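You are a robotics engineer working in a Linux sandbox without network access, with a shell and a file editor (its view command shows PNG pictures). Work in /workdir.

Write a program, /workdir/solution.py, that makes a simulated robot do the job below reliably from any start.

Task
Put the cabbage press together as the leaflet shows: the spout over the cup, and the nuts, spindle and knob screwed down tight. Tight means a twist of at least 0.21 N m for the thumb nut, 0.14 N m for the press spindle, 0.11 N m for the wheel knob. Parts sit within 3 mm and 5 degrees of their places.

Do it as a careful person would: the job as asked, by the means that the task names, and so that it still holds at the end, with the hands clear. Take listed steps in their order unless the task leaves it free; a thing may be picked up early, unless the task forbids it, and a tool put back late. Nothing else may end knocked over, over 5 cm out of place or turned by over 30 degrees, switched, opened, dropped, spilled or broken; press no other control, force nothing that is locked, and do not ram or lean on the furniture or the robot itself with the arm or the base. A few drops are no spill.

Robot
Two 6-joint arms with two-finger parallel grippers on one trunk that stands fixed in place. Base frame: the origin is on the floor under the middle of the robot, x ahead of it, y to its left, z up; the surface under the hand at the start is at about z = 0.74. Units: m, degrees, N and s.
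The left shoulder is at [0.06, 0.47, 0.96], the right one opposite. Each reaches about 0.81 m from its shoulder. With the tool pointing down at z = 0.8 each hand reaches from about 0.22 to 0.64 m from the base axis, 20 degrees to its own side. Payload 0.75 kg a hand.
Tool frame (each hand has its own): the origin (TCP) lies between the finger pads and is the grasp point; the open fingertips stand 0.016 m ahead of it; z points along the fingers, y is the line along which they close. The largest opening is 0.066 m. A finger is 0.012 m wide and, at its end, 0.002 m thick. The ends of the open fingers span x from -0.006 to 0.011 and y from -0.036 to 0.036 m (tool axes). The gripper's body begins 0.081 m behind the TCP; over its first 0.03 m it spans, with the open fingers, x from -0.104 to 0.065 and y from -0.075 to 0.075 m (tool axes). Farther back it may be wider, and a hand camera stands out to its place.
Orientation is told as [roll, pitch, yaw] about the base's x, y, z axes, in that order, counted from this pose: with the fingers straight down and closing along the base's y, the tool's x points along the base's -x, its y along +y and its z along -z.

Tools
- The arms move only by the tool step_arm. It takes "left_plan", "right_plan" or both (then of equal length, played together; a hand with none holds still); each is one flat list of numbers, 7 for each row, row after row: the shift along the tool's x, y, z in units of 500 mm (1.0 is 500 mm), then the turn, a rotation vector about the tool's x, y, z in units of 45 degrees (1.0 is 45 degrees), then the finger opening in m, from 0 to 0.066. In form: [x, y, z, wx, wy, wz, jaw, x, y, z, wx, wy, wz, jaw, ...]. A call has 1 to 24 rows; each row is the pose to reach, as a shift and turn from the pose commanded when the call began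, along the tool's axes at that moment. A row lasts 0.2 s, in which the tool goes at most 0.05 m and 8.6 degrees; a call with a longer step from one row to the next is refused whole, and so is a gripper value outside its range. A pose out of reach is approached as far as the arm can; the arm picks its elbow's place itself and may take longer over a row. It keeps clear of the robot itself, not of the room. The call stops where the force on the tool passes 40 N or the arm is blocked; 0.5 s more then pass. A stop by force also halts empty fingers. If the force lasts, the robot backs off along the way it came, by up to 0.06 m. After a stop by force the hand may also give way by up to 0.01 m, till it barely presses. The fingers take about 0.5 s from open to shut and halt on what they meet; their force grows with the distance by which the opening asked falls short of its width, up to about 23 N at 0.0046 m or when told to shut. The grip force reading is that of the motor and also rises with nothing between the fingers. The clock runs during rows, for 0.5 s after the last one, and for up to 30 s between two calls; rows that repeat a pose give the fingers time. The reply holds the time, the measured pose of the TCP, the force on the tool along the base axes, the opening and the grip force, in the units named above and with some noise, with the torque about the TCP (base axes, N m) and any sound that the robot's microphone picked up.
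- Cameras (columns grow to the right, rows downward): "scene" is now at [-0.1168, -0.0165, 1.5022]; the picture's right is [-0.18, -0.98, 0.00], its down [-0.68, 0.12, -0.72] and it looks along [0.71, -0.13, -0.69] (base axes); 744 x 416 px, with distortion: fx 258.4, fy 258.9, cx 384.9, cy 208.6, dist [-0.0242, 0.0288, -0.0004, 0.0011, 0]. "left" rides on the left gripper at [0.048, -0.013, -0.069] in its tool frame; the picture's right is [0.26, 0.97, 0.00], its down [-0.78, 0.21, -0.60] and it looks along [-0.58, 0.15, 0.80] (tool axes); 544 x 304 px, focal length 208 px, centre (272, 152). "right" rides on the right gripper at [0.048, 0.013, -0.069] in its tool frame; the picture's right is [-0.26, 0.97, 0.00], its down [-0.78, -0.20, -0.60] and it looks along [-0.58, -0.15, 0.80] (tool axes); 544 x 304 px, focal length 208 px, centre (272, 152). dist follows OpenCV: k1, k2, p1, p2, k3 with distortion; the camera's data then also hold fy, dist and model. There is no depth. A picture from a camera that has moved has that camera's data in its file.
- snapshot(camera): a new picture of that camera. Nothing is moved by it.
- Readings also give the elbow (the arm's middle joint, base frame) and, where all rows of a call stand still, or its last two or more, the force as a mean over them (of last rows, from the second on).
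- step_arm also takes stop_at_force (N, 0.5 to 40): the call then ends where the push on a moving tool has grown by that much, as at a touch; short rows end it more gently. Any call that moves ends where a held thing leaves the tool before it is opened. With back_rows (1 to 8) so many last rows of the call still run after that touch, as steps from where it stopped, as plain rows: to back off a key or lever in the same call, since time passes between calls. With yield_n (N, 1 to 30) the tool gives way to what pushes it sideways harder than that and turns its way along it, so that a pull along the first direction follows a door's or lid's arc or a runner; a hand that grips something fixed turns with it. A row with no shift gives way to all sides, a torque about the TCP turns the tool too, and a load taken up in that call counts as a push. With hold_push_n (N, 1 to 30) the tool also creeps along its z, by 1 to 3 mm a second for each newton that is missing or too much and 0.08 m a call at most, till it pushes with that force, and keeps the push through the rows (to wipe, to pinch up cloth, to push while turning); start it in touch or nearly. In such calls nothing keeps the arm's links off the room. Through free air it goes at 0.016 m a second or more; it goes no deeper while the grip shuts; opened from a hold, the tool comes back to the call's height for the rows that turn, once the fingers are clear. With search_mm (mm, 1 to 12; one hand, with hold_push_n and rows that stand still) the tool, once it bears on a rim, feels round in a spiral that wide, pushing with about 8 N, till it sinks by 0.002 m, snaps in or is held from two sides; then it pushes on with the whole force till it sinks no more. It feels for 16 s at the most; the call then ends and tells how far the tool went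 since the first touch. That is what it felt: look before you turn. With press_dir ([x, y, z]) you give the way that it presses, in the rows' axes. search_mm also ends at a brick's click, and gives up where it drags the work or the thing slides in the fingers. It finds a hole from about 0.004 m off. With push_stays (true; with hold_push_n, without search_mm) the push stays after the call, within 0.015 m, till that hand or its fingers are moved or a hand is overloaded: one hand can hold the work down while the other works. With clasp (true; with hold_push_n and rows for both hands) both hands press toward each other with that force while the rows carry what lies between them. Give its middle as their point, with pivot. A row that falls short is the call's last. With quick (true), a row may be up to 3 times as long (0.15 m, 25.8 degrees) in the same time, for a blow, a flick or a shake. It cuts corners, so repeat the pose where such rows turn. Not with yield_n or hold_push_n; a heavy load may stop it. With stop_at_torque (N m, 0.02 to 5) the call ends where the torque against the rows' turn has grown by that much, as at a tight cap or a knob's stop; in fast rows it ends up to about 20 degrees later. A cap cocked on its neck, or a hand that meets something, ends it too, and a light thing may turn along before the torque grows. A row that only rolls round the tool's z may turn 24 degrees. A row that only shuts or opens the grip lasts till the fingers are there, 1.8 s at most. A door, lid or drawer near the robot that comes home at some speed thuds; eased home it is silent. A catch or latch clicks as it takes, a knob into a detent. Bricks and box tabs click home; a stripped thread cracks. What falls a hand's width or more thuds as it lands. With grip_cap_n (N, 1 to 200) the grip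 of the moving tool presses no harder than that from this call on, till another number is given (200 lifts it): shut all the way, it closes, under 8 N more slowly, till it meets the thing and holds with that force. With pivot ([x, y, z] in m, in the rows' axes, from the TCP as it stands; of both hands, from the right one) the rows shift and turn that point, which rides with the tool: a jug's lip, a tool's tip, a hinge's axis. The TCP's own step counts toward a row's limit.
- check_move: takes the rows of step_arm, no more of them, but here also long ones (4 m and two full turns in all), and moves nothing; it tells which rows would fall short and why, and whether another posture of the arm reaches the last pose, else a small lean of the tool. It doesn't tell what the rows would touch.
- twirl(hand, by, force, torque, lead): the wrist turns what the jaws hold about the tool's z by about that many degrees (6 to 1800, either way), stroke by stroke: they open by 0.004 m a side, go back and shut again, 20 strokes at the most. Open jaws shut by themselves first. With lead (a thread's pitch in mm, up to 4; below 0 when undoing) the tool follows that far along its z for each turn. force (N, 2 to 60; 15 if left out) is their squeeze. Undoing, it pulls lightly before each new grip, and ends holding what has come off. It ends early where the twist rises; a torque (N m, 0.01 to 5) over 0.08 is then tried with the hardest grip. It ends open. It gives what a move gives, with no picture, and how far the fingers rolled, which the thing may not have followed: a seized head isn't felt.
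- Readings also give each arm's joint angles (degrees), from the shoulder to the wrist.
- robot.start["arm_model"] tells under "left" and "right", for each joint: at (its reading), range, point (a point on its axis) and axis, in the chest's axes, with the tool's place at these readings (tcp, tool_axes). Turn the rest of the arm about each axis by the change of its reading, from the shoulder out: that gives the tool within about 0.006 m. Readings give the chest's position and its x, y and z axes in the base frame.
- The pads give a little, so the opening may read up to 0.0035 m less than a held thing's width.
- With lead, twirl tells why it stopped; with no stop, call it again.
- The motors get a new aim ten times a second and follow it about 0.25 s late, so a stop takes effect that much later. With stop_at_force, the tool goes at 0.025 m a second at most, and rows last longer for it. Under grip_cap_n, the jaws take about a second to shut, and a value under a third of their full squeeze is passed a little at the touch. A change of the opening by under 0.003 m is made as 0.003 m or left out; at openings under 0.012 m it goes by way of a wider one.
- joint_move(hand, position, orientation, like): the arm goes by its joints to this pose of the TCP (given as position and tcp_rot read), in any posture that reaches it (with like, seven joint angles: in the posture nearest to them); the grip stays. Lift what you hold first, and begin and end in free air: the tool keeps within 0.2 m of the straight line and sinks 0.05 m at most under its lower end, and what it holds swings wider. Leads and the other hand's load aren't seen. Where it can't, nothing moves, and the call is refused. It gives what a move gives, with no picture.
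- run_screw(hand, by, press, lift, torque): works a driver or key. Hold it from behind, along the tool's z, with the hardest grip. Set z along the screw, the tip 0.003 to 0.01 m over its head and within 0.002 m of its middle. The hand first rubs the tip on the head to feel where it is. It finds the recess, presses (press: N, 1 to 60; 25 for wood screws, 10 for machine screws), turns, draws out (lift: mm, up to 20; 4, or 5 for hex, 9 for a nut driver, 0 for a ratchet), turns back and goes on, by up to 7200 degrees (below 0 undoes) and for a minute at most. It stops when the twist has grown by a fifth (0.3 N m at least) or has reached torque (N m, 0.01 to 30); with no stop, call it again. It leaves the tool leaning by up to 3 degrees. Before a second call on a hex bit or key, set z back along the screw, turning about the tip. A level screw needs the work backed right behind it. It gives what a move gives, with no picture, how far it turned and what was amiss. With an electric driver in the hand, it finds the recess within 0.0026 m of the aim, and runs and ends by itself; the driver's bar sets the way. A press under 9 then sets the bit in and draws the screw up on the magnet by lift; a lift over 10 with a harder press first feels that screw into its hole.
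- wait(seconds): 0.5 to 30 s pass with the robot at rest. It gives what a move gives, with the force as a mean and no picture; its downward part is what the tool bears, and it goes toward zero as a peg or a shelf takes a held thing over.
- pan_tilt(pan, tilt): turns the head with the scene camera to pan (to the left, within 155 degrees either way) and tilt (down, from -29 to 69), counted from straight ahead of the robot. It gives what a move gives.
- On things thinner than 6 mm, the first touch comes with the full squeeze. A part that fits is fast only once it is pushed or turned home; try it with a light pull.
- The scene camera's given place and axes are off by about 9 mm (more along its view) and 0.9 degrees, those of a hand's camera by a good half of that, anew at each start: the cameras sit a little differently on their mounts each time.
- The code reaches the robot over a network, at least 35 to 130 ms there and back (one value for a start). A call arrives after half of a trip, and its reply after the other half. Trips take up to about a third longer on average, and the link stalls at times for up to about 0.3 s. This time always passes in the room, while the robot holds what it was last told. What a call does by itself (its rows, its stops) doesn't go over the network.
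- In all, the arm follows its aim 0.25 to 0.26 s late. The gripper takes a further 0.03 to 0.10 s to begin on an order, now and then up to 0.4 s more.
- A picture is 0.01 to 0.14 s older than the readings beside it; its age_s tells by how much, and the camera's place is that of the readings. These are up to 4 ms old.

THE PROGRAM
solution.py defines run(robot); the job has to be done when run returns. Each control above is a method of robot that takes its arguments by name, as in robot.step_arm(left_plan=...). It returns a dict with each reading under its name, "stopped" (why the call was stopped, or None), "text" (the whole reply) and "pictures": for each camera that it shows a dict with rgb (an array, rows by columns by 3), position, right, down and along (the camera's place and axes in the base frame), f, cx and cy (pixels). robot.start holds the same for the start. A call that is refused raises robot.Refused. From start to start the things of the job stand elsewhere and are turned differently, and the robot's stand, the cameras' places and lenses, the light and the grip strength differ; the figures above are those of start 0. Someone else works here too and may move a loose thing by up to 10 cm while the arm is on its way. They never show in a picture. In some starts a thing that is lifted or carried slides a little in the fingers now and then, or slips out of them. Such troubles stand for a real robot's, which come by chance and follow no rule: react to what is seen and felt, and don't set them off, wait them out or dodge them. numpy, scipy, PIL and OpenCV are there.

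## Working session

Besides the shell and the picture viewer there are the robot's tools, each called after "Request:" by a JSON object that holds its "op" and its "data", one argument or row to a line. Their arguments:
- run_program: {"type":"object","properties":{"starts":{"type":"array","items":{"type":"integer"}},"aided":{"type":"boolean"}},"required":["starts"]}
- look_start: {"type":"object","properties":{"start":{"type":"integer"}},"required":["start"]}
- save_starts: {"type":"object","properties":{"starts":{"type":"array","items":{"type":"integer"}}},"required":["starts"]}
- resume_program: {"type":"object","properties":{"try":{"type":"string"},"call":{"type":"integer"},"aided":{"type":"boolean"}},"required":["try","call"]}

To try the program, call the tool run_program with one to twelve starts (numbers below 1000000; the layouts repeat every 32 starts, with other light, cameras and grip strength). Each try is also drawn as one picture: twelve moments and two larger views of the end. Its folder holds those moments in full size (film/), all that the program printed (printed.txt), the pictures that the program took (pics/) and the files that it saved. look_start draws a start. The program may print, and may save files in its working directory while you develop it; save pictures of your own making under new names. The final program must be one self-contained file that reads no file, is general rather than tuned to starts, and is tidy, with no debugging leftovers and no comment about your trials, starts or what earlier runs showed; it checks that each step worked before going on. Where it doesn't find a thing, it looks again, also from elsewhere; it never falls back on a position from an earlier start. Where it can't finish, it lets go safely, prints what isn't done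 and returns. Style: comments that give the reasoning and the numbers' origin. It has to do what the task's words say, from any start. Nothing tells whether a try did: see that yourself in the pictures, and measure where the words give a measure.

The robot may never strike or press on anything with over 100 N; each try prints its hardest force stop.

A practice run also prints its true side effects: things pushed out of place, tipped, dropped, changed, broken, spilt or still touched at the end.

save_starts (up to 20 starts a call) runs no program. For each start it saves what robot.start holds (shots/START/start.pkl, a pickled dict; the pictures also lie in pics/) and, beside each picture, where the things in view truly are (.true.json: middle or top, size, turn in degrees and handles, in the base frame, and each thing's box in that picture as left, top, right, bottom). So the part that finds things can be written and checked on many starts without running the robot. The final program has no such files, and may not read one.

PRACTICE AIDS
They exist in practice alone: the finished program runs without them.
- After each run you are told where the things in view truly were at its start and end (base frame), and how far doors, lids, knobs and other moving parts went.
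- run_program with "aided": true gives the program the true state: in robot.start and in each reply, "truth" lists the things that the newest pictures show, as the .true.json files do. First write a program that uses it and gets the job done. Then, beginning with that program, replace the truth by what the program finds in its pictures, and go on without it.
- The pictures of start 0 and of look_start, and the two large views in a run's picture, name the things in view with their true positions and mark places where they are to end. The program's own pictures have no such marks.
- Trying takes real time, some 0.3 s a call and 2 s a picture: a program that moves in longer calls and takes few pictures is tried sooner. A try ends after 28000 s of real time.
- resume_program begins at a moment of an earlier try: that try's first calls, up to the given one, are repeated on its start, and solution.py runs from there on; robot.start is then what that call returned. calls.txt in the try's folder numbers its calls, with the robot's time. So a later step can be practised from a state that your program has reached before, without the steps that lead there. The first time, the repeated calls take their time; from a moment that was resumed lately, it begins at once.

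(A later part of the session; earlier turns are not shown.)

Request:
{"op": "run_program", "data": {
  "starts": [228,229,230,231,232,233,234,235,236,237,238,239],
  "aided": true
}}

```text
start 228: the program ran to its end; ended at 1231 s after 727 calls; force stops 0; side effects: none; picture: runs/062_start228/film.png
truly, at the start (base frame, m): juice cup middle [0.296, 0.054, 0.753], turned -116.0 degrees; juice pan middle [0.354, 0.288, 0.755], turned -68.0 degrees; slatted press basket middle [0.582, 0.32, 0.771], turned -174.0 degrees; press plunger middle [0.356, -0.138, 0.772], turned -10.0 degrees; column sleeve middle [0.536, -0.153, 0.812], turned -68.0 degrees; column sleeve middle [0.556, -0.204, 0.812], turned -68.0 degrees; cross beam middle [0.461, -0.194, 0.748], turned -91.0 degrees; hand wheel middle [0.335, -0.252, 0.747], turned -91.0 degrees; thumb nut middle [0.309, -0.013, 0.747], turned 164.0 degrees; thumb nut middle [0.271, -0.129, 0.747], turned 134.0 degrees; press spindle middle [0.338, -0.222, 0.759], turned 123.0 degrees; wheel knob middle [0.326, 0.422, 0.751], turned 62.0 degrees; press base middle [0.469, 0.06, 0.823], turned -90.0 degrees; peg board middle [0.558, -0.209, 0.758], turned -68.0 degrees
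truly, at the end (base frame, m): juice cup middle [0.408, 0.06, 0.767], turned -41.0 degrees; juice pan middle [0.477, 0.059, 0.795], turned -91.0 degrees; slatted press basket middle [0.486, 0.058, 0.821], turned -85.0 degrees; press plunger middle [0.487, 0.058, 0.827], turned 35.0 degrees; column sleeve middle [0.487, 0.143, 0.814], turned -98.0 degrees; column sleeve middle [0.485, -0.027, 0.814], turned -75.0 degrees; cross beam middle [0.486, 0.058, 0.883], turned 89.0 degrees; hand wheel middle [0.485, 0.058, 0.924], turned 43.0 degrees; thumb nut middle [0.487, 0.144, 0.898], turned 102.0 degrees; thumb nut middle [0.485, -0.026, 0.898], turned 104.0 degrees; press spindle middle [0.486, 0.058, 0.902], turned -61.0 degrees; wheel knob middle [0.486, 0.058, 0.942], turned 166.0 degrees; purple pot lid middle [0.397, 0.605, 0.755], turned -90.0 degrees; blue pot lid middle [0.31, 0.655, 0.755], turned -90.0 degrees; yellow dip pot middle [0.485, 0.605, 0.762], turned -90.0 degrees; red dip pot middle [0.57, 0.52, 0.762], turned -90.0 degrees
All parts are in and screwed down.

start 229: the program ran to its end; ended at 1726 s after 1013 calls; force stops 0; side effects: none; picture: runs/062_start229/film.png
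truly, at the start (base frame, m): juice cup middle [0.505, 0.445, 0.753], turned -162.0 degrees; juice pan middle [0.456, 0.321, 0.755], turned -74.0 degrees; slatted press basket middle [0.714, 0.435, 0.771], turned 30.0 degrees; press plunger middle [0.404, 0.093, 0.772], turned -77.0 degrees; column sleeve middle [0.657, -0.06, 0.812], turned -95.0 degrees; column sleeve middle [0.652, -0.115, 0.812], turned -95.0 degrees; cross beam middle [0.524, -0.15, 0.748], turned -79.0 degrees; hand wheel middle [0.408, -0.166, 0.747], turned -99.0 degrees; thumb nut middle [0.395, 0.208, 0.747], turned 144.0 degrees; thumb nut middle [0.371, 0.007, 0.747], turned -156.0 degrees; press spindle middle [0.616, -0.232, 0.753], turned -172.0 degrees; wheel knob middle [0.687, 0.301, 0.751], turned 149.0 degrees; press base middle [0.569, 0.11, 0.823], turned -90.0 degrees
truly, at the end (base frame, m): juice cup middle [0.51, 0.098, 0.767], turned 5.0 degrees; juice pan middle [0.578, 0.103, 0.795], turned -88.0 degrees; slatted press basket middle [0.588, 0.103, 0.821], turned 5.0 degrees; press plunger middle [0.589, 0.104, 0.827], turned -148.0 degrees; column sleeve middle [0.585, 0.188, 0.814], turned -70.0 degrees; column sleeve middle [0.592, 0.018, 0.814], turned -109.0 degrees; cross beam middle [0.588, 0.104, 0.883], turned -87.0 degrees; hand wheel middle [0.588, 0.103, 0.924], turned 4.0 degrees; thumb nut middle [0.584, 0.188, 0.898], turned 50.0 degrees; thumb nut middle [0.592, 0.018, 0.898], turned -98.0 degrees; press spindle middle [0.588, 0.104, 0.902], turned -162.0 degrees; wheel knob middle [0.588, 0.104, 0.942], turned 68.0 degrees
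Trouble: the cup does not sit right.
Trouble: the sleeve left is not where it was.
Trouble: the beam does not go all the way down.
All parts are in and screwed down.

start 230: the program ran to its end; ended at 1575 s after 936 calls; force stops 0; side effects: none; picture: runs/062_start230/film.png
truly, at the start (base frame, m): juice cup middle [0.558, 0.266, 0.753], turned -135.0 degrees; juice pan middle [0.43, 0.257, 0.755], turned 6.0 degrees; slatted press basket middle [0.666, 0.41, 0.771], turned -131.0 degrees; press plunger middle [0.414, -0.148, 0.772], turned 75.0 degrees; column sleeve middle [0.704, -0.151, 0.812], turned -99.0 degrees; column sleeve middle [0.696, -0.205, 0.812], turned -99.0 degrees; cross beam middle [0.568, -0.177, 0.748], turned -95.0 degrees; hand wheel middle [0.41, -0.279, 0.747], turned 13.0 degrees; thumb nut middle [0.693, 0.153, 0.747], turned 89.0 degrees; thumb nut middle [0.507, -0.199, 0.747], turned -167.0 degrees; press spindle middle [0.478, -0.289, 0.753], turned -15.0 degrees; wheel knob middle [0.438, 0.486, 0.751], turned 110.0 degrees; press base middle [0.569, 0.06, 0.823], turned -90.0 degrees
truly, at the end (base frame, m): juice cup middle [0.514, 0.037, 0.767], turned -146.0 degrees; juice pan middle [0.582, 0.043, 0.795], turned -88.0 degrees; slatted press basket middle [0.591, 0.043, 0.821], turned -161.0 degrees; press plunger middle [0.591, 0.042, 0.827], turned -26.0 degrees; column sleeve middle [0.586, 0.128, 0.814], turned -35.0 degrees; column sleeve middle [0.598, -0.041, 0.814], turned 0.0 degrees; cross beam middle [0.592, 0.044, 0.883], turned -86.0 degrees; hand wheel middle [0.592, 0.044, 0.924], turned -42.0 degrees; thumb nut middle [0.586, 0.128, 0.898], turned -34.0 degrees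; thumb nut middle [0.598, -0.041, 0.898], turned -155.0 degrees; press spindle middle [0.592, 0.044, 0.902], turned -82.0 degrees; wheel knob middle [0.592, 0.044, 0.942], turned -176.0 degrees; blue pot lid middle [0.41, 0.655, 0.755], turned -90.0 degrees; purple pot lid middle [0.497, 0.605, 0.755], turned -90.0 degrees
Trouble: the right arm was stopped: stopped in row 1 (right hand): the held thing left the tool; the commanded pose is now the measured one.
Trouble: the knob does not go in.
Trouble: sliding the press: stopped in row 5 (left hand): the arm was blocked; the commanded pose is now the measured one.
Trouble: sliding the press: stopped in row 4 (left hand): the arm was blocked; the commanded pose is now the measured one.
Trouble: sliding the press: stopped in row 4 (left hand): the arm was blocked; the commanded pose is now the measured one.
Trouble: sliding the press: stopped in row 2 (left hand): the arm was blocked; the commanded pose is now the measured one.
All parts are in and screwed down.

start 231: the program ran to its end; ended at 1220 s after 731 calls; force stops 0; side effects: none; picture: runs/062_start231/film.png
truly, at the start (base frame, m): juice cup middle [0.356, 0.288, 0.753], turned 63.0 degrees; juice pan middle [0.335, 0.474, 0.755], turned -17.0 degrees; slatted press basket middle [0.497, 0.325, 0.771], turned 174.0 degrees; press plunger middle [0.276, -0.071, 0.772], turned -90.0 degrees; column sleeve middle [0.506, -0.073, 0.812], turned -83.0 degrees; column sleeve middle [0.513, -0.128, 0.812], turned -83.0 degrees; cross beam middle [0.367, -0.142, 0.748], turned -93.0 degrees; hand wheel middle [0.269, -0.186, 0.747], turned -107.0 degrees; thumb nut middle [0.559, 0.132, 0.747], turned 41.0 degrees; thumb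 nut middle [0.244, 0.024, 0.747], turned -93.0 degrees; press spindle middle [0.593, -0.195, 0.753], turned 23.0 degrees; wheel knob middle [0.266, 0.339, 0.751], turned 47.0 degrees; press base middle [0.419, 0.11, 0.823], turned -90.0 degrees; peg board middle [0.514, -0.133, 0.758], turned -83.0 degrees
truly, at the end (base frame, m): juice cup middle [0.359, 0.095, 0.767], turned 48.0 degrees; juice pan middle [0.426, 0.095, 0.795], turned -88.0 degrees; slatted press basket middle [0.436, 0.095, 0.821], turned 87.0 degrees; press plunger middle [0.438, 0.096, 0.827], turned -73.0 degrees; column sleeve middle [0.434, 0.18, 0.814], turned -152.0 degrees; column sleeve middle [0.438, 0.01, 0.814], turned -105.0 degrees; cross beam middle [0.437, 0.096, 0.883], turned -89.0 degrees; hand wheel middle [0.436, 0.096, 0.924], turned 119.0 degrees; thumb nut middle [0.434, 0.18, 0.898], turned -39.0 degrees; thumb nut middle [0.438, 0.011, 0.898], turned 120.0 degrees; press spindle middle [0.437, 0.096, 0.902], turned 96.0 degrees; wheel knob middle [0.437, 0.096, 0.942], turned 78.0 degrees; purple pot lid middle [0.347, 0.655, 0.755], turned -90.0 degrees; red dip pot middle [0.52, 0.57, 0.762], turned -90.0 degrees; yellow dip pot middle [0.435, 0.655, 0.762], turned -90.0 degrees; blue pot lid middle [0.26, 0.705, 0.755], turned -90.0 degrees
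All parts are in and screwed down.

start 232: the program ran to its end; ended at 1362 s after 812 calls; force stops 0; side effects: none; picture: runs/062_start232/film.png
truly, at the start (base frame, m): juice cup middle [0.387, 0.176, 0.753], turned -89.0 degrees; juice pan middle [0.334, 0.328, 0.755], turned 175.0 degrees; slatted press basket middle [0.539, 0.34, 0.771], turned 2.0 degrees; press plunger middle [0.401, -0.095, 0.772], turned 112.0 degrees; column sleeve middle [0.649, -0.064, 0.812], turned -126.0 degrees; column sleeve middle [0.617, -0.108, 0.812], turned -126.0 degrees; cross beam middle [0.499, -0.148, 0.748], turned -92.0 degrees; hand wheel middle [0.404, -0.251, 0.747], turned -172.0 degrees; thumb nut middle [0.383, 0.099, 0.747], turned 24.0 degrees; thumb nut middle [0.657, 0.173, 0.747], turned -3.0 degrees; press spindle middle [0.595, -0.023, 0.754], turned 112.0 degrees; wheel knob middle [0.535, 0.419, 0.751], turned 179.0 degrees; press base middle [0.519, 0.11, 0.823], turned -90.0 degrees; peg board middle [0.614, -0.112, 0.758], turned -126.0 degrees
truly, at the end (base frame, m): juice cup middle [0.456, 0.095, 0.767], turned -90.0 degrees; juice pan middle [0.525, 0.097, 0.795], turned -90.0 degrees; slatted press basket middle [0.534, 0.097, 0.821], turned -71.0 degrees; press plunger middle [0.535, 0.097, 0.827], turned 143.0 degrees; column sleeve middle [0.533, 0.183, 0.814], turned -118.0 degrees; column sleeve middle [0.538, 0.012, 0.814], turned -52.0 degrees; cross beam middle [0.535, 0.096, 0.883], turned -88.0 degrees; hand wheel middle [0.534, 0.096, 0.924], turned 2.0 degrees; thumb nut middle [0.538, 0.012, 0.898], turned 17.0 degrees; thumb nut middle [0.532, 0.182, 0.898], turned 94.0 degrees; press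 spindle middle [0.535, 0.096, 0.902], turned 48.0 degrees; wheel knob middle [0.535, 0.096, 0.942], turned 45.0 degrees; purple pot lid middle [0.447, 0.655, 0.755], turned -90.0 degrees; blue pot lid middle [0.36, 0.705, 0.755], turned -90.0 degrees
Trouble: the spout does not show where it should.
All parts are in and screwed down.

start 233: the program ran to its end; ended at 1767 s after 1019 calls; force stops 1, the hardest at 40 N; side effects: cp base was pushed out of place; picture: runs/062_start233/film.png
truly, at the start (base frame, m): juice cup middle [0.435, 0.124, 0.753], turned -89.0 degrees; juice pan middle [0.48, 0.301, 0.755], turned -71.0 degrees; slatted press basket middle [0.654, 0.167, 0.771], turned 55.0 degrees; press plunger middle [0.465, -0.248, 0.772], turned 174.0 degrees; column sleeve middle [0.669, -0.238, 0.812], turned -107.0 degrees; column sleeve middle [0.652, -0.29, 0.812], turned -107.0 degrees; cross beam middle [0.555, -0.285, 0.748], turned -85.0 degrees; hand wheel middle [0.419, -0.382, 0.747], turned -138.0 degrees; thumb nut middle [0.421, -0.098, 0.747], turned -84.0 degrees; thumb nut middle [0.42, -0.04, 0.747], turned 30.0 degrees; press spindle middle [0.649, -0.415, 0.754], turned -68.0 degrees; wheel knob middle [0.656, 0.277, 0.751], turned 77.0 degrees; press base middle [0.569, -0.04, 0.823], turned -90.0 degrees; peg board middle [0.651, -0.295, 0.758], turned -107.0 degrees
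truly, at the end (base frame, m): juice cup middle [0.489, -0.118, 0.767], turned -83.0 degrees; juice pan middle [0.553, -0.092, 0.795], turned -66.0 degrees; slatted press basket middle [0.561, -0.089, 0.821], turned 63.0 degrees; press plunger middle [0.559, -0.09, 0.827], turned -133.0 degrees; column sleeve middle [0.53, -0.009, 0.814], turned -108.0 degrees; column sleeve middle [0.593, -0.167, 0.814], turned -38.0 degrees; cross beam middle [0.562, -0.087, 0.883], turned -68.0 degrees; hand wheel middle [0.561, -0.088, 0.924], turned -142.0 degrees; thumb nut middle [0.594, -0.167, 0.898], turned 95.0 degrees; thumb nut middle [0.53, -0.009, 0.898], turned -139.0 degrees; press spindle middle [0.562, -0.087, 0.902], turned 22.0 degrees; wheel knob middle [0.562, -0.087, 0.942], turned 144.0 degrees; blue pot lid middle [0.41, 0.555, 0.755], turned -90.0 degrees; purple pot lid middle [0.497, 0.505, 0.755], turned -90.0 degrees; green pot lid middle [0.41, 0.64, 0.755], turned -90.0 degrees; red pot lid middle [0.497, 0.59, 0.755], turned -90.0 degrees
Trouble: the spout does not show where it should.
Trouble: sliding the press: stopped in row 3 (left hand): the arm was blocked; the commanded pose is now the measured one.
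Trouble: sliding the press: stopped in row 3 (left hand): the arm was blocked; the commanded pose is now the measured one.
Trouble: sliding the press: stopped in row 3 (left hand): the arm was blocked; the commanded pose is now the measured one.
Trouble: sliding the press: stopped in row 4 (left hand): the arm was blocked; the commanded pose is now the measured one.
Trouble: sliding the press: stopped in row 3 (left hand): the arm was blocked; the commanded pose is now the measured one.
Trouble: sliding the press: stopped in row 3 (left hand): the arm was blocked; the commanded pose is now the measured one.
Trouble: sliding the press: stopped in row 4 (left hand): the force on the tool passed its limit at 40 N (the readings are from after the stop); the commanded pose is now the measured one.
Trouble: sliding the press: stopped in row 13 (left hand): the arm was blocked; the commanded pose is now the measured one.
Not done: the press is not back in its place.

start 234: the program ran to its end; ended at 1425 s after 831 calls; force stops 0; side effects: none; picture: runs/062_start234/film.png
truly, at the start (base frame, m): juice cup middle [0.373, 0.158, 0.753], turned -159.0 degrees; juice pan middle [0.413, 0.306, 0.755], turned -174.0 degrees; slatted press basket middle [0.573, 0.197, 0.771], turned -82.0 degrees; press plunger middle [0.379, -0.185, 0.772], turned -91.0 degrees; column sleeve middle [0.605, -0.187, 0.812], turned -89.0 degrees; column sleeve middle [0.606, -0.242, 0.812], turned -89.0 degrees; cross beam middle [0.525, -0.247, 0.748], turned -94.0 degrees; hand wheel middle [0.401, -0.313, 0.747], turned -54.0 degrees; thumb nut middle [0.378, -0.005, 0.747], turned -65.0 degrees; thumb nut middle [0.332, -0.093, 0.747], turned 94.0 degrees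; press spindle middle [0.327, -0.064, 0.754], turned 98.0 degrees; wheel knob middle [0.514, 0.341, 0.751], turned 125.0 degrees; peg board middle [0.606, -0.247, 0.758], turned -89.0 degrees; press base middle [0.519, 0.01, 0.823], turned -90.0 degrees
truly, at the end (base frame, m): juice cup middle [0.458, -0.002, 0.767], turned 89.0 degrees; juice pan middle [0.527, 0.001, 0.795], turned -87.0 degrees; slatted press basket middle [0.537, 0.0, 0.821], turned -154.0 degrees; press plunger middle [0.537, -0.001, 0.827], turned 166.0 degrees; column sleeve middle [0.533, 0.086, 0.814], turned -20.0 degrees; column sleeve middle [0.541, -0.083, 0.814], turned -88.0 degrees; cross beam middle [0.538, 0.002, 0.883], turned -87.0 degrees; hand wheel middle [0.537, 0.002, 0.924], turned -70.0 degrees; thumb nut middle [0.533, 0.086, 0.898], turned 37.0 degrees; thumb nut middle [0.541, -0.084, 0.898], turned 165.0 degrees; press spindle middle [0.538, 0.002, 0.902], turned 107.0 degrees; wheel knob middle [0.538, 0.002, 0.942], turned -149.0 degrees; blue pot lid middle [0.36, 0.605, 0.755], turned -90.0 degrees; purple pot lid middle [0.447, 0.555, 0.755], turned -90.0 degrees; yellow dip pot middle [0.535, 0.555, 0.762], turned -90.0 degrees; red pot lid middle [0.447, 0.64, 0.755], turned -90.0 degrees
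Trouble: the right arm was stopped: stopped in row 8 (right hand): the held thing left the tool; the commanded pose is now the measured one.
All parts are in and screwed down.

start 235: the program ran to its end; ended at 963 s after 491 calls; force stops 1, the hardest at 40 N; side effects: none; picture: runs/062_start235/film.png
truly, at the start (base frame, m): juice cup middle [0.372, 0.115, 0.753], turned 5.0 degrees; juice pan middle [0.401, 0.311, 0.755], turned -65.0 degrees; slatted press basket middle [0.573, 0.346, 0.771], turned 94.0 degrees; press plunger middle [0.382, -0.097, 0.772], turned -84.0 degrees; column sleeve middle [0.619, -0.083, 0.812], turned -89.0 degrees; column sleeve middle [0.62, -0.138, 0.812], turned -89.0 degrees; cross beam middle [0.498, -0.146, 0.748], turned -79.0 degrees; hand wheel middle [0.4, -0.211, 0.747], turned -92.0 degrees; thumb nut middle [0.395, -0.015, 0.747], turned 150.0 degrees; thumb nut middle [0.343, 0.052, 0.747], turned 104.0 degrees; press spindle middle [0.707, -0.193, 0.754], turned -110.0 degrees; wheel knob middle [0.362, 0.192, 0.751], turned -125.0 degrees; press base middle [0.519, 0.11, 0.823], turned -90.0 degrees; press leaflet middle [0.772, 0.198, 0.873], turned -82.0 degrees
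truly, at the end (base frame, m): juice cup middle [0.463, 0.091, 0.767], turned 50.0 degrees; juice pan middle [0.531, 0.093, 0.795], turned -87.0 degrees; slatted press basket middle [0.541, 0.093, 0.821], turned -173.0 degrees; press plunger middle [0.54, 0.091, 0.827], turned -67.0 degrees; column sleeve middle [0.544, 0.009, 0.814], turned 10.0 degrees; cross beam middle [0.513, -0.207, 0.748], turned -109.0 degrees; hand wheel middle [0.4, -0.211, 0.747], turned -92.0 degrees; thumb nut middle [0.328, -0.184, 0.747], turned 152.0 degrees; thumb nut middle [0.393, 0.265, 0.747], turned 146.0 degrees; press spindle middle [0.707, -0.193, 0.754], turned -110.0 degrees; wheel knob middle [0.362, 0.192, 0.751], turned -125.0 degrees; purple pot lid middle [0.447, 0.655, 0.755], turned -90.0 degrees; blue pot lid middle [0.36, 0.705, 0.755], turned -90.0 degrees
Trouble: the left hand was stopped: stopped in row 1 (left hand): the held thing left the tool; the commanded pose is now the measured one.
Trouble: the sleeve left is not where it was.
Trouble: the grip on the sleeve left is 1 mm wide.
Trouble: the grip on the sleeve left is 1 mm wide.
Trouble: the grip on the sleeve left is 1 mm wide.
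Trouble: the grip on the sleeve left is 1 mm wide.
Trouble: sliding the press: stopped in row 4 (right hand): the force on the tool passed its limit at 40 N (the readings are from after the stop); the commanded pose is now the measured one.
Not done: the sleeve left is not in; the beam is not in; the nut left is not in; the nut right is not in; the spindle is not in; the wheel is not in; the knob is not in.

start 236: the program ran to its end; ended at 1587 s after 904 calls; force stops 0; side effects: none; picture: runs/062_start236/film.png
truly, at the start (base frame, m): juice cup middle [0.381, 0.105, 0.753], turned 119.0 degrees; juice pan middle [0.456, 0.335, 0.755], turned -89.0 degrees; slatted press basket middle [0.626, 0.316, 0.771], turned 12.0 degrees; press plunger middle [0.424, -0.072, 0.772], turned -110.0 degrees; column sleeve middle [0.615, -0.09, 0.812], turned -90.0 degrees; column sleeve middle [0.615, -0.145, 0.812], turned -90.0 degrees; cross beam middle [0.542, -0.148, 0.748], turned -96.0 degrees; hand wheel middle [0.435, -0.212, 0.747], turned -165.0 degrees; thumb nut middle [0.32, -0.199, 0.747], turned -21.0 degrees; thumb nut middle [0.372, 0.037, 0.747], turned 160.0 degrees; press spindle middle [0.672, -0.194, 0.756], turned 8.0 degrees; wheel knob middle [0.438, 0.544, 0.751], turned -128.0 degrees; press base middle [0.519, 0.11, 0.823], turned -90.0 degrees; peg board middle [0.615, -0.15, 0.758], turned -90.0 degrees
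truly, at the end (base frame, m): juice cup middle [0.457, 0.1, 0.767], turned 133.0 degrees; juice pan middle [0.526, 0.099, 0.795], turned -88.0 degrees; slatted press basket middle [0.535, 0.099, 0.821], turned 57.0 degrees; press plunger middle [0.535, 0.1, 0.827], turned -77.0 degrees; column sleeve middle [0.536, 0.184, 0.814], turned -115.0 degrees; column sleeve middle [0.536, 0.013, 0.814], turned -67.0 degrees; cross beam middle [0.536, 0.099, 0.883], turned -90.0 degrees; hand wheel middle [0.536, 0.099, 0.924], turned -2.0 degrees; thumb nut middle [0.536, 0.014, 0.898], turned -109.0 degrees; thumb nut middle [0.535, 0.184, 0.898], turned 93.0 degrees; press spindle middle [0.536, 0.099, 0.902], turned -158.0 degrees; wheel knob middle [0.536, 0.099, 0.942], turned -11.0 degrees; purple pot lid middle [0.447, 0.655, 0.755], turned -90.0 degrees; blue pot lid middle [0.36, 0.705, 0.755], turned -90.0 degrees
Trouble: the beam is not where it was.
Trouble: the beam does not go in.
Trouble: no free way for the right arm.
All parts are in and screwed down.

start 237: the program ran to its end; ended at 1891 s after 1049 calls; force stops 1, the hardest at 40 N; side effects: none; picture: runs/062_start237/film.png
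truly, at the start (base frame, m): juice cup middle [0.324, 0.163, 0.753], turned 47.0 degrees; juice pan middle [0.325, 0.408, 0.755], turned 169.0 degrees; slatted press basket middle [0.539, 0.392, 0.771], turned -90.0 degrees; press plunger middle [0.317, -0.015, 0.772], turned 2.0 degrees; column sleeve middle [0.604, -0.05, 0.812], turned -97.0 degrees; column sleeve middle [0.598, -0.105, 0.812], turned -97.0 degrees; cross beam middle [0.422, -0.15, 0.748], turned -90.0 degrees; hand wheel middle [0.328, -0.184, 0.747], turned -108.0 degrees; thumb nut middle [0.378, 0.266, 0.747], turned 83.0 degrees; thumb nut middle [0.478, -0.165, 0.747], turned -165.0 degrees; press spindle middle [0.515, -0.261, 0.754], turned -105.0 degrees; wheel knob middle [0.479, 0.493, 0.751], turned 57.0 degrees; press base middle [0.469, 0.11, 0.823], turned -90.0 degrees
truly, at the end (base frame, m): juice cup middle [0.414, 0.117, 0.767], turned 145.0 degrees; juice pan middle [0.483, 0.118, 0.795], turned -90.0 degrees; slatted press basket middle [0.493, 0.118, 0.821], turned -164.0 degrees; press plunger middle [0.493, 0.117, 0.827], turned 49.0 degrees; column sleeve middle [0.492, 0.204, 0.814], turned -117.0 degrees; column sleeve middle [0.494, 0.033, 0.814], turned -53.0 degrees; cross beam middle [0.492, 0.119, 0.883], turned 91.0 degrees; hand wheel middle [0.492, 0.119, 0.924], turned 129.0 degrees; thumb nut middle [0.492, 0.203, 0.898], turned -60.0 degrees; thumb nut middle [0.494, 0.033, 0.898], turned -140.0 degrees; press spindle middle [0.492, 0.119, 0.902], turned -57.0 degrees; wheel knob middle [0.498, 0.144, 0.916], turned 8.0 degrees; purple pot lid middle [0.397, 0.655, 0.755], turned -90.0 degrees; blue pot lid middle [0.31, 0.705, 0.755], turned -90.0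 degrees; yellow dip pot middle [0.485, 0.655, 0.762], turned -90.0 degrees; red dip pot middle [0.57, 0.57, 0.762], turned -90.0 degrees
Trouble: the cup is not where it was.
Trouble: the knob does not go in.
Trouble: the knob does not sit right.
Trouble: wiggling the knob: stopped in row 4 (left hand): the held thing left the tool; the commanded pose is now the measured one.
Trouble: the knob is not where it was.
Trouble: sliding the press: stopped in row 4 (right hand): the force on the tool passed its limit at 40 N (the readings are from after the stop); the commanded pose is now the measured one.
Trouble: no way was found to put the knob in.
Trouble: no way was found to put the knob in.
Trouble: no way was found to put the knob in.
Trouble: no way was found to put the knob in.
Trouble: no way was found to put the knob in.
Not done: the knob is not in.

start 238: the program ran to its end; ended at 3800 s after 1521 calls; force stops 0; side effects: cp base was pushed out of place; picture: runs/062_start238/film.png
truly, at the start (base frame, m): juice cup middle [0.313, 0.199, 0.753], turned -102.0 degrees; juice pan middle [0.356, 0.321, 0.755], turned 3.0 degrees; slatted press basket middle [0.558, 0.307, 0.771], turned 52.0 degrees; press plunger middle [0.319, -0.117, 0.772], turned -30.0 degrees; column sleeve middle [0.578, -0.108, 0.812], turned -91.0 degrees; column sleeve middle [0.576, -0.163, 0.812], turned -91.0 degrees; cross beam middle [0.512, -0.173, 0.748], turned -89.0 degrees; hand wheel middle [0.387, -0.245, 0.747], turned -101.0 degrees; thumb nut middle [0.295, -0.222, 0.747], turned 55.0 degrees; thumb nut middle [0.263, 0.019, 0.747], turned 86.0 degrees; press spindle middle [0.372, -0.263, 0.761], turned 30.0 degrees; wheel knob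 middle [0.483, 0.418, 0.751], turned -54.0 degrees; press base middle [0.469, 0.06, 0.823], turned -90.0 degrees; peg board middle [0.576, -0.168, 0.758], turned -91.0 degrees
truly, at the end (base frame, m): juice cup middle [0.322, 0.044, 0.767], turned -72.0 degrees; juice pan middle [0.391, 0.043, 0.795], turned -90.0 degrees; slatted press basket middle [0.401, 0.042, 0.821], turned -38.0 degrees; press plunger middle [0.402, 0.042, 0.827], turned -1.0 degrees; column sleeve middle [0.401, 0.128, 0.814], turned -123.0 degrees; column sleeve middle [0.4, -0.042, 0.814], turned -71.0 degrees; cross beam middle [0.401, 0.042, 0.883], turned 90.0 degrees; hand wheel middle [0.386, -0.245, 0.747], turned -101.0 degrees; thumb nut middle [0.4, -0.042, 0.898], turned -97.0 degrees; thumb nut middle [0.401, 0.128, 0.898], turned 125.0 degrees; press spindle middle [0.353, 0.041, 0.86], turned -119.0 degrees; wheel knob middle [0.483, 0.418, 0.751], turned -54.0 degrees; purple pot lid middle [0.397, 0.605, 0.755], turned -90.0 degrees; blue pot lid middle [0.31, 0.655, 0.755], turned -90.0 degrees; yellow dip pot middle [0.485, 0.605, 0.762], turned -90.0 degrees; red dip pot middle [0.57, 0.52, 0.762], turned -90.0 degrees
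Trouble: not found: the spindle.
Trouble: the right arm was stopped: stopped in row 7 (right hand): the held thing left the tool; the commanded pose is now the measured one.
Trouble: the spindle does not sit right.
Trouble: the grip on the spindle is 36 mm wide.
Trouble: the grip on the spindle is 33 mm wide.
Trouble: the grip on the spindle is 0 mm wide.
Trouble: the spindle does not sit right.
Trouble: the spindle does not sit right.
Trouble: not found: the spindle.
Trouble: not found: the spindle.
Trouble: not found: the spindle.
Trouble: not found: the spindle.
Not done: the spindle is not in; the wheel is not in; the knob is not in; the press is not back in its place.

start 239: the program ran to its end; ended at 1182 s after 705 calls; force stops 0; side effects: none; picture: runs/062_start239/film.png
truly, at the start (base frame, m): juice cup middle [0.298, 0.052, 0.753], turned 64.0 degrees; juice pan middle [0.393, 0.332, 0.755], turned 91.0 degrees; slatted press basket middle [0.543, 0.364, 0.771], turned 18.0 degrees; press plunger middle [0.367, -0.109, 0.772], turned -85.0 degrees; column sleeve middle [0.57, -0.115, 0.812], turned -90.0 degrees; column sleeve middle [0.57, -0.17, 0.812], turned -90.0 degrees; cross beam middle [0.46, -0.185, 0.748], turned -90.0 degrees; hand wheel middle [0.37, -0.269, 0.747], turned -9.0 degrees; thumb nut middle [0.281, -0.145, 0.747], turned 47.0 degrees; thumb nut middle [0.515, 0.239, 0.747], turned 102.0 degrees; press spindle middle [0.512, -0.078, 0.754], turned -133.0 degrees; wheel knob middle [0.626, 0.269, 0.751], turned 97.0 degrees; press base middle [0.469, 0.06, 0.823], turned -90.0 degrees; peg board middle [0.57, -0.175, 0.758], turned -90.0 degrees
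truly, at the end (base frame, m): juice cup middle [0.401, 0.056, 0.767], turned 140.0 degrees; juice pan middle [0.47, 0.057, 0.795], turned -90.0 degrees; slatted press basket middle [0.48, 0.058, 0.821], turned 64.0 degrees; press plunger middle [0.482, 0.058, 0.827], turned -69.0 degrees; column sleeve middle [0.479, 0.143, 0.814], turned 9.0 degrees; column sleeve middle [0.481, -0.027, 0.814], turned -76.0 degrees; cross beam middle [0.48, 0.057, 0.883], turned 91.0 degrees; hand wheel middle [0.479, 0.057, 0.924], turned -103.0 degrees; thumb nut middle [0.482, -0.028, 0.898], turned 100.0 degrees; thumb nut middle [0.479, 0.142, 0.898], turned 12.0 degrees; press spindle middle [0.48, 0.057, 0.902], turned -60.0 degrees; wheel knob middle [0.48, 0.057, 0.942], turned -2.0 degrees; purple pot lid middle [0.397, 0.605, 0.755], turned -90.0 degrees; blue pot lid middle [0.31, 0.655, 0.755], turned -90.0 degrees; yellow dip pot middle [0.485, 0.605, 0.762], turned -90.0 degrees; red dip pot middle [0.57, 0.52, 0.762], turned -90.0 degrees
All parts are in and screwed down.
```

```bash
cd /workdir/dev; export OMP_NUM_THREADS=1 OPENBLAS_NUM_THREADS=1; python3 sum.py 062; tail -8 /tmp/mock_a.txt | cut -c1-250
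```

```text
228/4 front -0.25 | S155 ~spi:r6.7 cup:l0.2 pan:l0.2 bas:l-0.0 plu:l1.1 ~nutL:l1.1 >>0.36,0.01 sleR:r0.0 sleL:r1.5 bea:r0.1 nutL:l0.0 nutR:r0.3 spi:r1.7 whe:r0.1 kno:l0.2 >>0.48,0.06  t 1230.7
229/5 front -0.26 | S200 cup:l0.4 [436: the cup does not sit right] cup:l0.8 pan:l0.8 bas:l0.9 plu:l1.0 >>0.52,0.07 sleR:r11.5 ~nutR:r1.5 ~nutR:l9.0 >>0.46,0.07 sleL:r5.0 [1134: the sleeve left is not where it was] ~bea:r5.5 >>0.46,0.01 sleL:r3.1 bea:r2.3 [1658: the beam does not go all the way down] bea:r1.5 nutL:l0.2 nutR:l1.7 >>0.46,0.09 ~spi:r2.2 spi:r1.6 whe:r3.3 kno:l0.4 >>0.59,0.11  t 1725.7
230/6 front -0.26 | S156 >>0.45,0.03 cup:l0.2 pan:l0.1 bas:l-0.0 plu:r1.0 >>0.45,-0.01 sleR:r1.5 [671: the right arm was stopped: stopped in row 1 (right] sleR:r1.6 sleL:r2.6 bea:r0.4 nutL:l1.9 nutR:r0.1 >>0.45,-0.09 spi:r2.7 whe:r0.0 kno:l1.7 [2557: the knob does not go in] kno:l1.8 >>0.59,0.05 [2951: sliding the press: stopped in row 5 (left hand): t] >>0.59,0.05 [3037: sliding the press: stopped in row 4 (left hand): t] >>0.59,0.05 [3124: sliding the press: stopped in row 4 (left hand): t] >>0.59,0.05 [3210: sliding the press: stopped in row 2 (left hand): t]  t 1575.1
231/7 front -0.23 | S203 cup:l0.3 pan:l0.3 bas:l0.0 plu:l0.0 sleR:r1.1 sleL:l2.4 bea:l2.8 >>0.39,0.06 nutL:l0.1 nutR:r0.5 spi:r2.9 whe:r1.0 kno:l0.1 >>0.44,0.11  t 1220.4
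232/8 front -0.26 | S152 cup:l0.2 pan:l0.4 [449: the spout does not show where it should] bas:l-0.1 plu:l0.9 ~nutR:l1.2 ~bea:r1.4 >>0.40,0.06 sleR:r0.8 sleL:r3.1 bea:r0.9 nutL:l1.0 nutR:l0.5 ~spi:r7.5 spi:r2.7 whe:r1.1 kno:l0.1 >>0.53,0.11  t 1362.3
233/9 front -0.26 | S158 ~nutL:r2.0 ~nutR:r2.1 >>0.46,-0.04 cup:l0.4 pan:l1.1 [531: the spout does not show where it should] bas:l1.1 plu:r0.1 >>0.46,-0.16 sleR:r0.4 sleL:r0.8 bea:r-0.1 nutL:r0.1 nutR:r0.3 spi:r2.2 whe:r-0.0 ~kno:l1.9 kno:r0.6 >>0.59,-0.05 [2623: sliding the press: stopped in row 3 (left hand): t] >>0.59,-0.05 [2707: sliding the press: stopped in row 3 (left hand): t] >>0.59,-0.05 [2791: sliding the press: stopped in row 3 (left hand): t] >>0.59,-0.05 [2875: sliding the press: stopped in row 4 (left hand): t] >>0.59,-0.05 [2959: sliding the press: stopped in row 3 (left hand): t] >>0.59,-0.05 [3043: sliding the press: stopped in row 3 (left hand): t] >>0.59,-0.05 [3131: sliding the press: stopped in row 4 (left hand): t] >>0.59,-0.05 [3213: sliding the press: stopped in row 13 (left hand):]  t 1766.7
234/10 front -0.26 | S185 ~spi:l4.6 ~nutL:l1.4 >>0.47,-0.02 cup:l0.4 pan:l0.8 bas:l0.8 plu:r0.4 sleR:r0.3 sleL:r2.5 bea:r0.7 nutR:r0.2 >>0.40,-0.04 nutL:l0.2 spi:l1.6 whe:r0.0 [2155: the right arm was stopped: stopped in row 8 (right] whe:r-0.0 kno:l0.6 >>0.54,0.01  t 1425.2
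235/11 front -0.26 | S186 cup:l0.2 pan:l0.2 bas:l0.1 plu:l0.6 ~nutL:l1.1 [686: the left hand was stopped: stopped in row 1 (left] ~nutR:r2.2 ~bea:r0.7 ~sleL:r4.3 >>0.41,-0.04 sleR:r0.8 sleL:l0.2 [1095: the sleeve left is not where it was] sleL:l0.4 [1265: the grip on the sleeve left is 1 mm wide] sleL:l0.9 [1365: the grip on the sleeve left is 1 mm wide] sleL:l1.0 [1470: the grip on the sleeve left is 1 mm wide] sleL:l1.4 [1596: the grip on the sleeve left is 1 mm wide] >>0.54,0.11 [1740: sliding the press: stopped in row 4 (right hand):] >>0.54,0.11  t 963.0
236/12 front -0.26 base:8mm@(0.513,0.116) lean 0 basket:11mm@(0.618,0.324) lean 0 knob:13mm@(0.427,0.549) lean 0 | S270 cup:l0.2 pan:l0.2 bas:l0.0 plu:l0.5 ~nutL:l1.0 >>0.40,0.04 sleR:r0.8 sleL:r2.9 bea:r0.6 [1267: the beam is not where it was] bea:r0.7 [1655: the beam does not go in] bea:r0.8 nutL:l0.1 nutR:r0.2 ~spi:r8.0 spi:r1.7 [2458: no free way for the right arm] spi:r1.7 whe:r0.9 kno:l0.1 >>0.53,0.11  t 1587.2
237/13 front -0.26 board:9mm@(0.590,-0.116) lean 0 spindle:11mm@(0.508,-0.270) lean 82 nut right:9mm@(0.471,-0.170) lean 0 sleeve left:8mm@(0.598,-0.056) lean 0 sleeve right:9mm@(0.591,-0.111) lean 0 beam:9mm@(0.416,-0.157) lean 0 | S221 cup:l0.2 [374: the cup is not where it was] cup:l0.3 pan:l0.4 bas:l-0.0 plu:l0.0 >>0.35,0.07 sleR:r0.6 sleL:r2.9 bea:r0.5 nutL:l0.1 nutR:r0.1 spi:r1.6 whe:r0.9 kno:l-0.0 [2611: the knob does not go in] kno:l-0.1 [3065: the knob does not sit right] kno:l0.1 [3209: wiggling the knob: stopped in row 4 (left hand): t] kno:l3.0 [3961: the knob is not where it was] >>0.47,0.11 >>0.49,0.13 [4264: sliding the press: stopped in row 4 (right hand):] >>0.49,0.15 [4383: no way was found to put the knob in] [4417: no way was found to put the knob in] [4449: no way was found to put the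 knob in] [4481: no way was found to put the knob in] [4513: no way was found to put the knob in] >>0.49,0.12  t 1890.8
238/14 front -0.28 | [1512: not found: the spindle] S946 ~spi:r3.8 cup:l0.2 pan:l0.2 bas:l-0.0 plu:l0.5 >>0.40,0.04 sleR:r0.3 sleL:r2.9 bea:r1.2 [2593: the right arm was stopped: stopped in row 7 (right] bea:r0.6 nutL:l0.6 nutR:r0.2 spi:r3.1 [3608: the spindle does not sit right] [3984: the grip on the spindle is 36 mm wide] spi:l0.6 [4170: the grip on the spindle is 33 mm wide] spi:l0.2 [4804: the grip on the spindle is 0 mm wide] spi:l0.4 [5436: the spindle does not sit right] spi:l0.1 [5977: the spindle does not sit right] [6516: not found: the spindle] [7064: not found: the spindle] [7814: not found: the spindle] [8330: not found: the spindle]  t 3799.6
239/15 front -0.26 | S162 cup:l0.2 pan:l0.2 bas:l0.0 plu:l0.8 >>0.35,0.04 sleR:r0.1 sleL:r1.7 bea:r0.3 nutL:l-0.0 nutR:r0.1 ~spi:r2.7 spi:r1.7 whe:r0.3 kno:l0.0 >>0.49,0.06  t 1182.2
All parts are in and screwed down.
28 cup:l0.2 pan:l0.2 bat:l0.0 plr:l0.3 ~nut:l0.8 ~bem:r1.3 ~nut:r1.5 >>(0.41,0.00) slt:r0.9 slt:r1.5 bem:r0.3 >>(0.41,0.05) nut:l0.1 nut:r0.1 ~spe:r2.6 spe:r2.1 whl:r0.9 knb:l0.1 >>(0.53,0.10) | done t=918 gap=-4@t=205 cpu=41 [(0.15, -3, 37), (0.15, 
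All parts are in and screwed down.
29 cup:l1.8 pan:l0.6 bat:l0.8 plr:l1.0 ~nut:l9.3 ~knb:l8.2 ~nut:l1.0 >>(0.47,0.09) slt:r1.6 ~nut:l0.9 >>(0.47,0.12) ~bem:r2.8 >>(0.46,0.01) slt:r3.1 bem:r1.1 nut:l0.1 nut:l1.5 >>(0.46,0.07) spe:r1.4 whl:r2.3 >>(0.46,0.09) knb:l0.1 >>(0.58,0.11) | don
All parts are in and screwed down.
30 cup:l0.2 pan:l0.4 bat:l-0.1 plr:l0.2 ~bem:r1.2 ~nut:l1.3 >>(0.40,0.04) slt:r0.9 slt:l2.7 bem:r0.6 nut:l0.0 nut:l0.6 ~spe:r2.3 spe:r3.5 whl:r0.8 knb:l0.1 >>(0.53,0.12) | done t=904 gap=-5@t=201 cpu=59 [(0.15, -3, 37), (0.15, 6, 37)]
All parts are in and screwed down.
31 ~spe:r5.1 cup:l0.3 pan:l0.3 bat:l0.2 plr:l0.5 >>(0.43,-0.03) slt:r0.0 slt:r1.3 bem:r0.2 nut:l0.3 >>(0.40,-0.04) nut:r0.1 spe:r4.6 whl:r0.0 knb:l0.5 >>(0.48,0.01) | done t=891 gap=-7@t=444 cpu=167 [(0.15, -14, 37), (0.15, -4, 36)]
```

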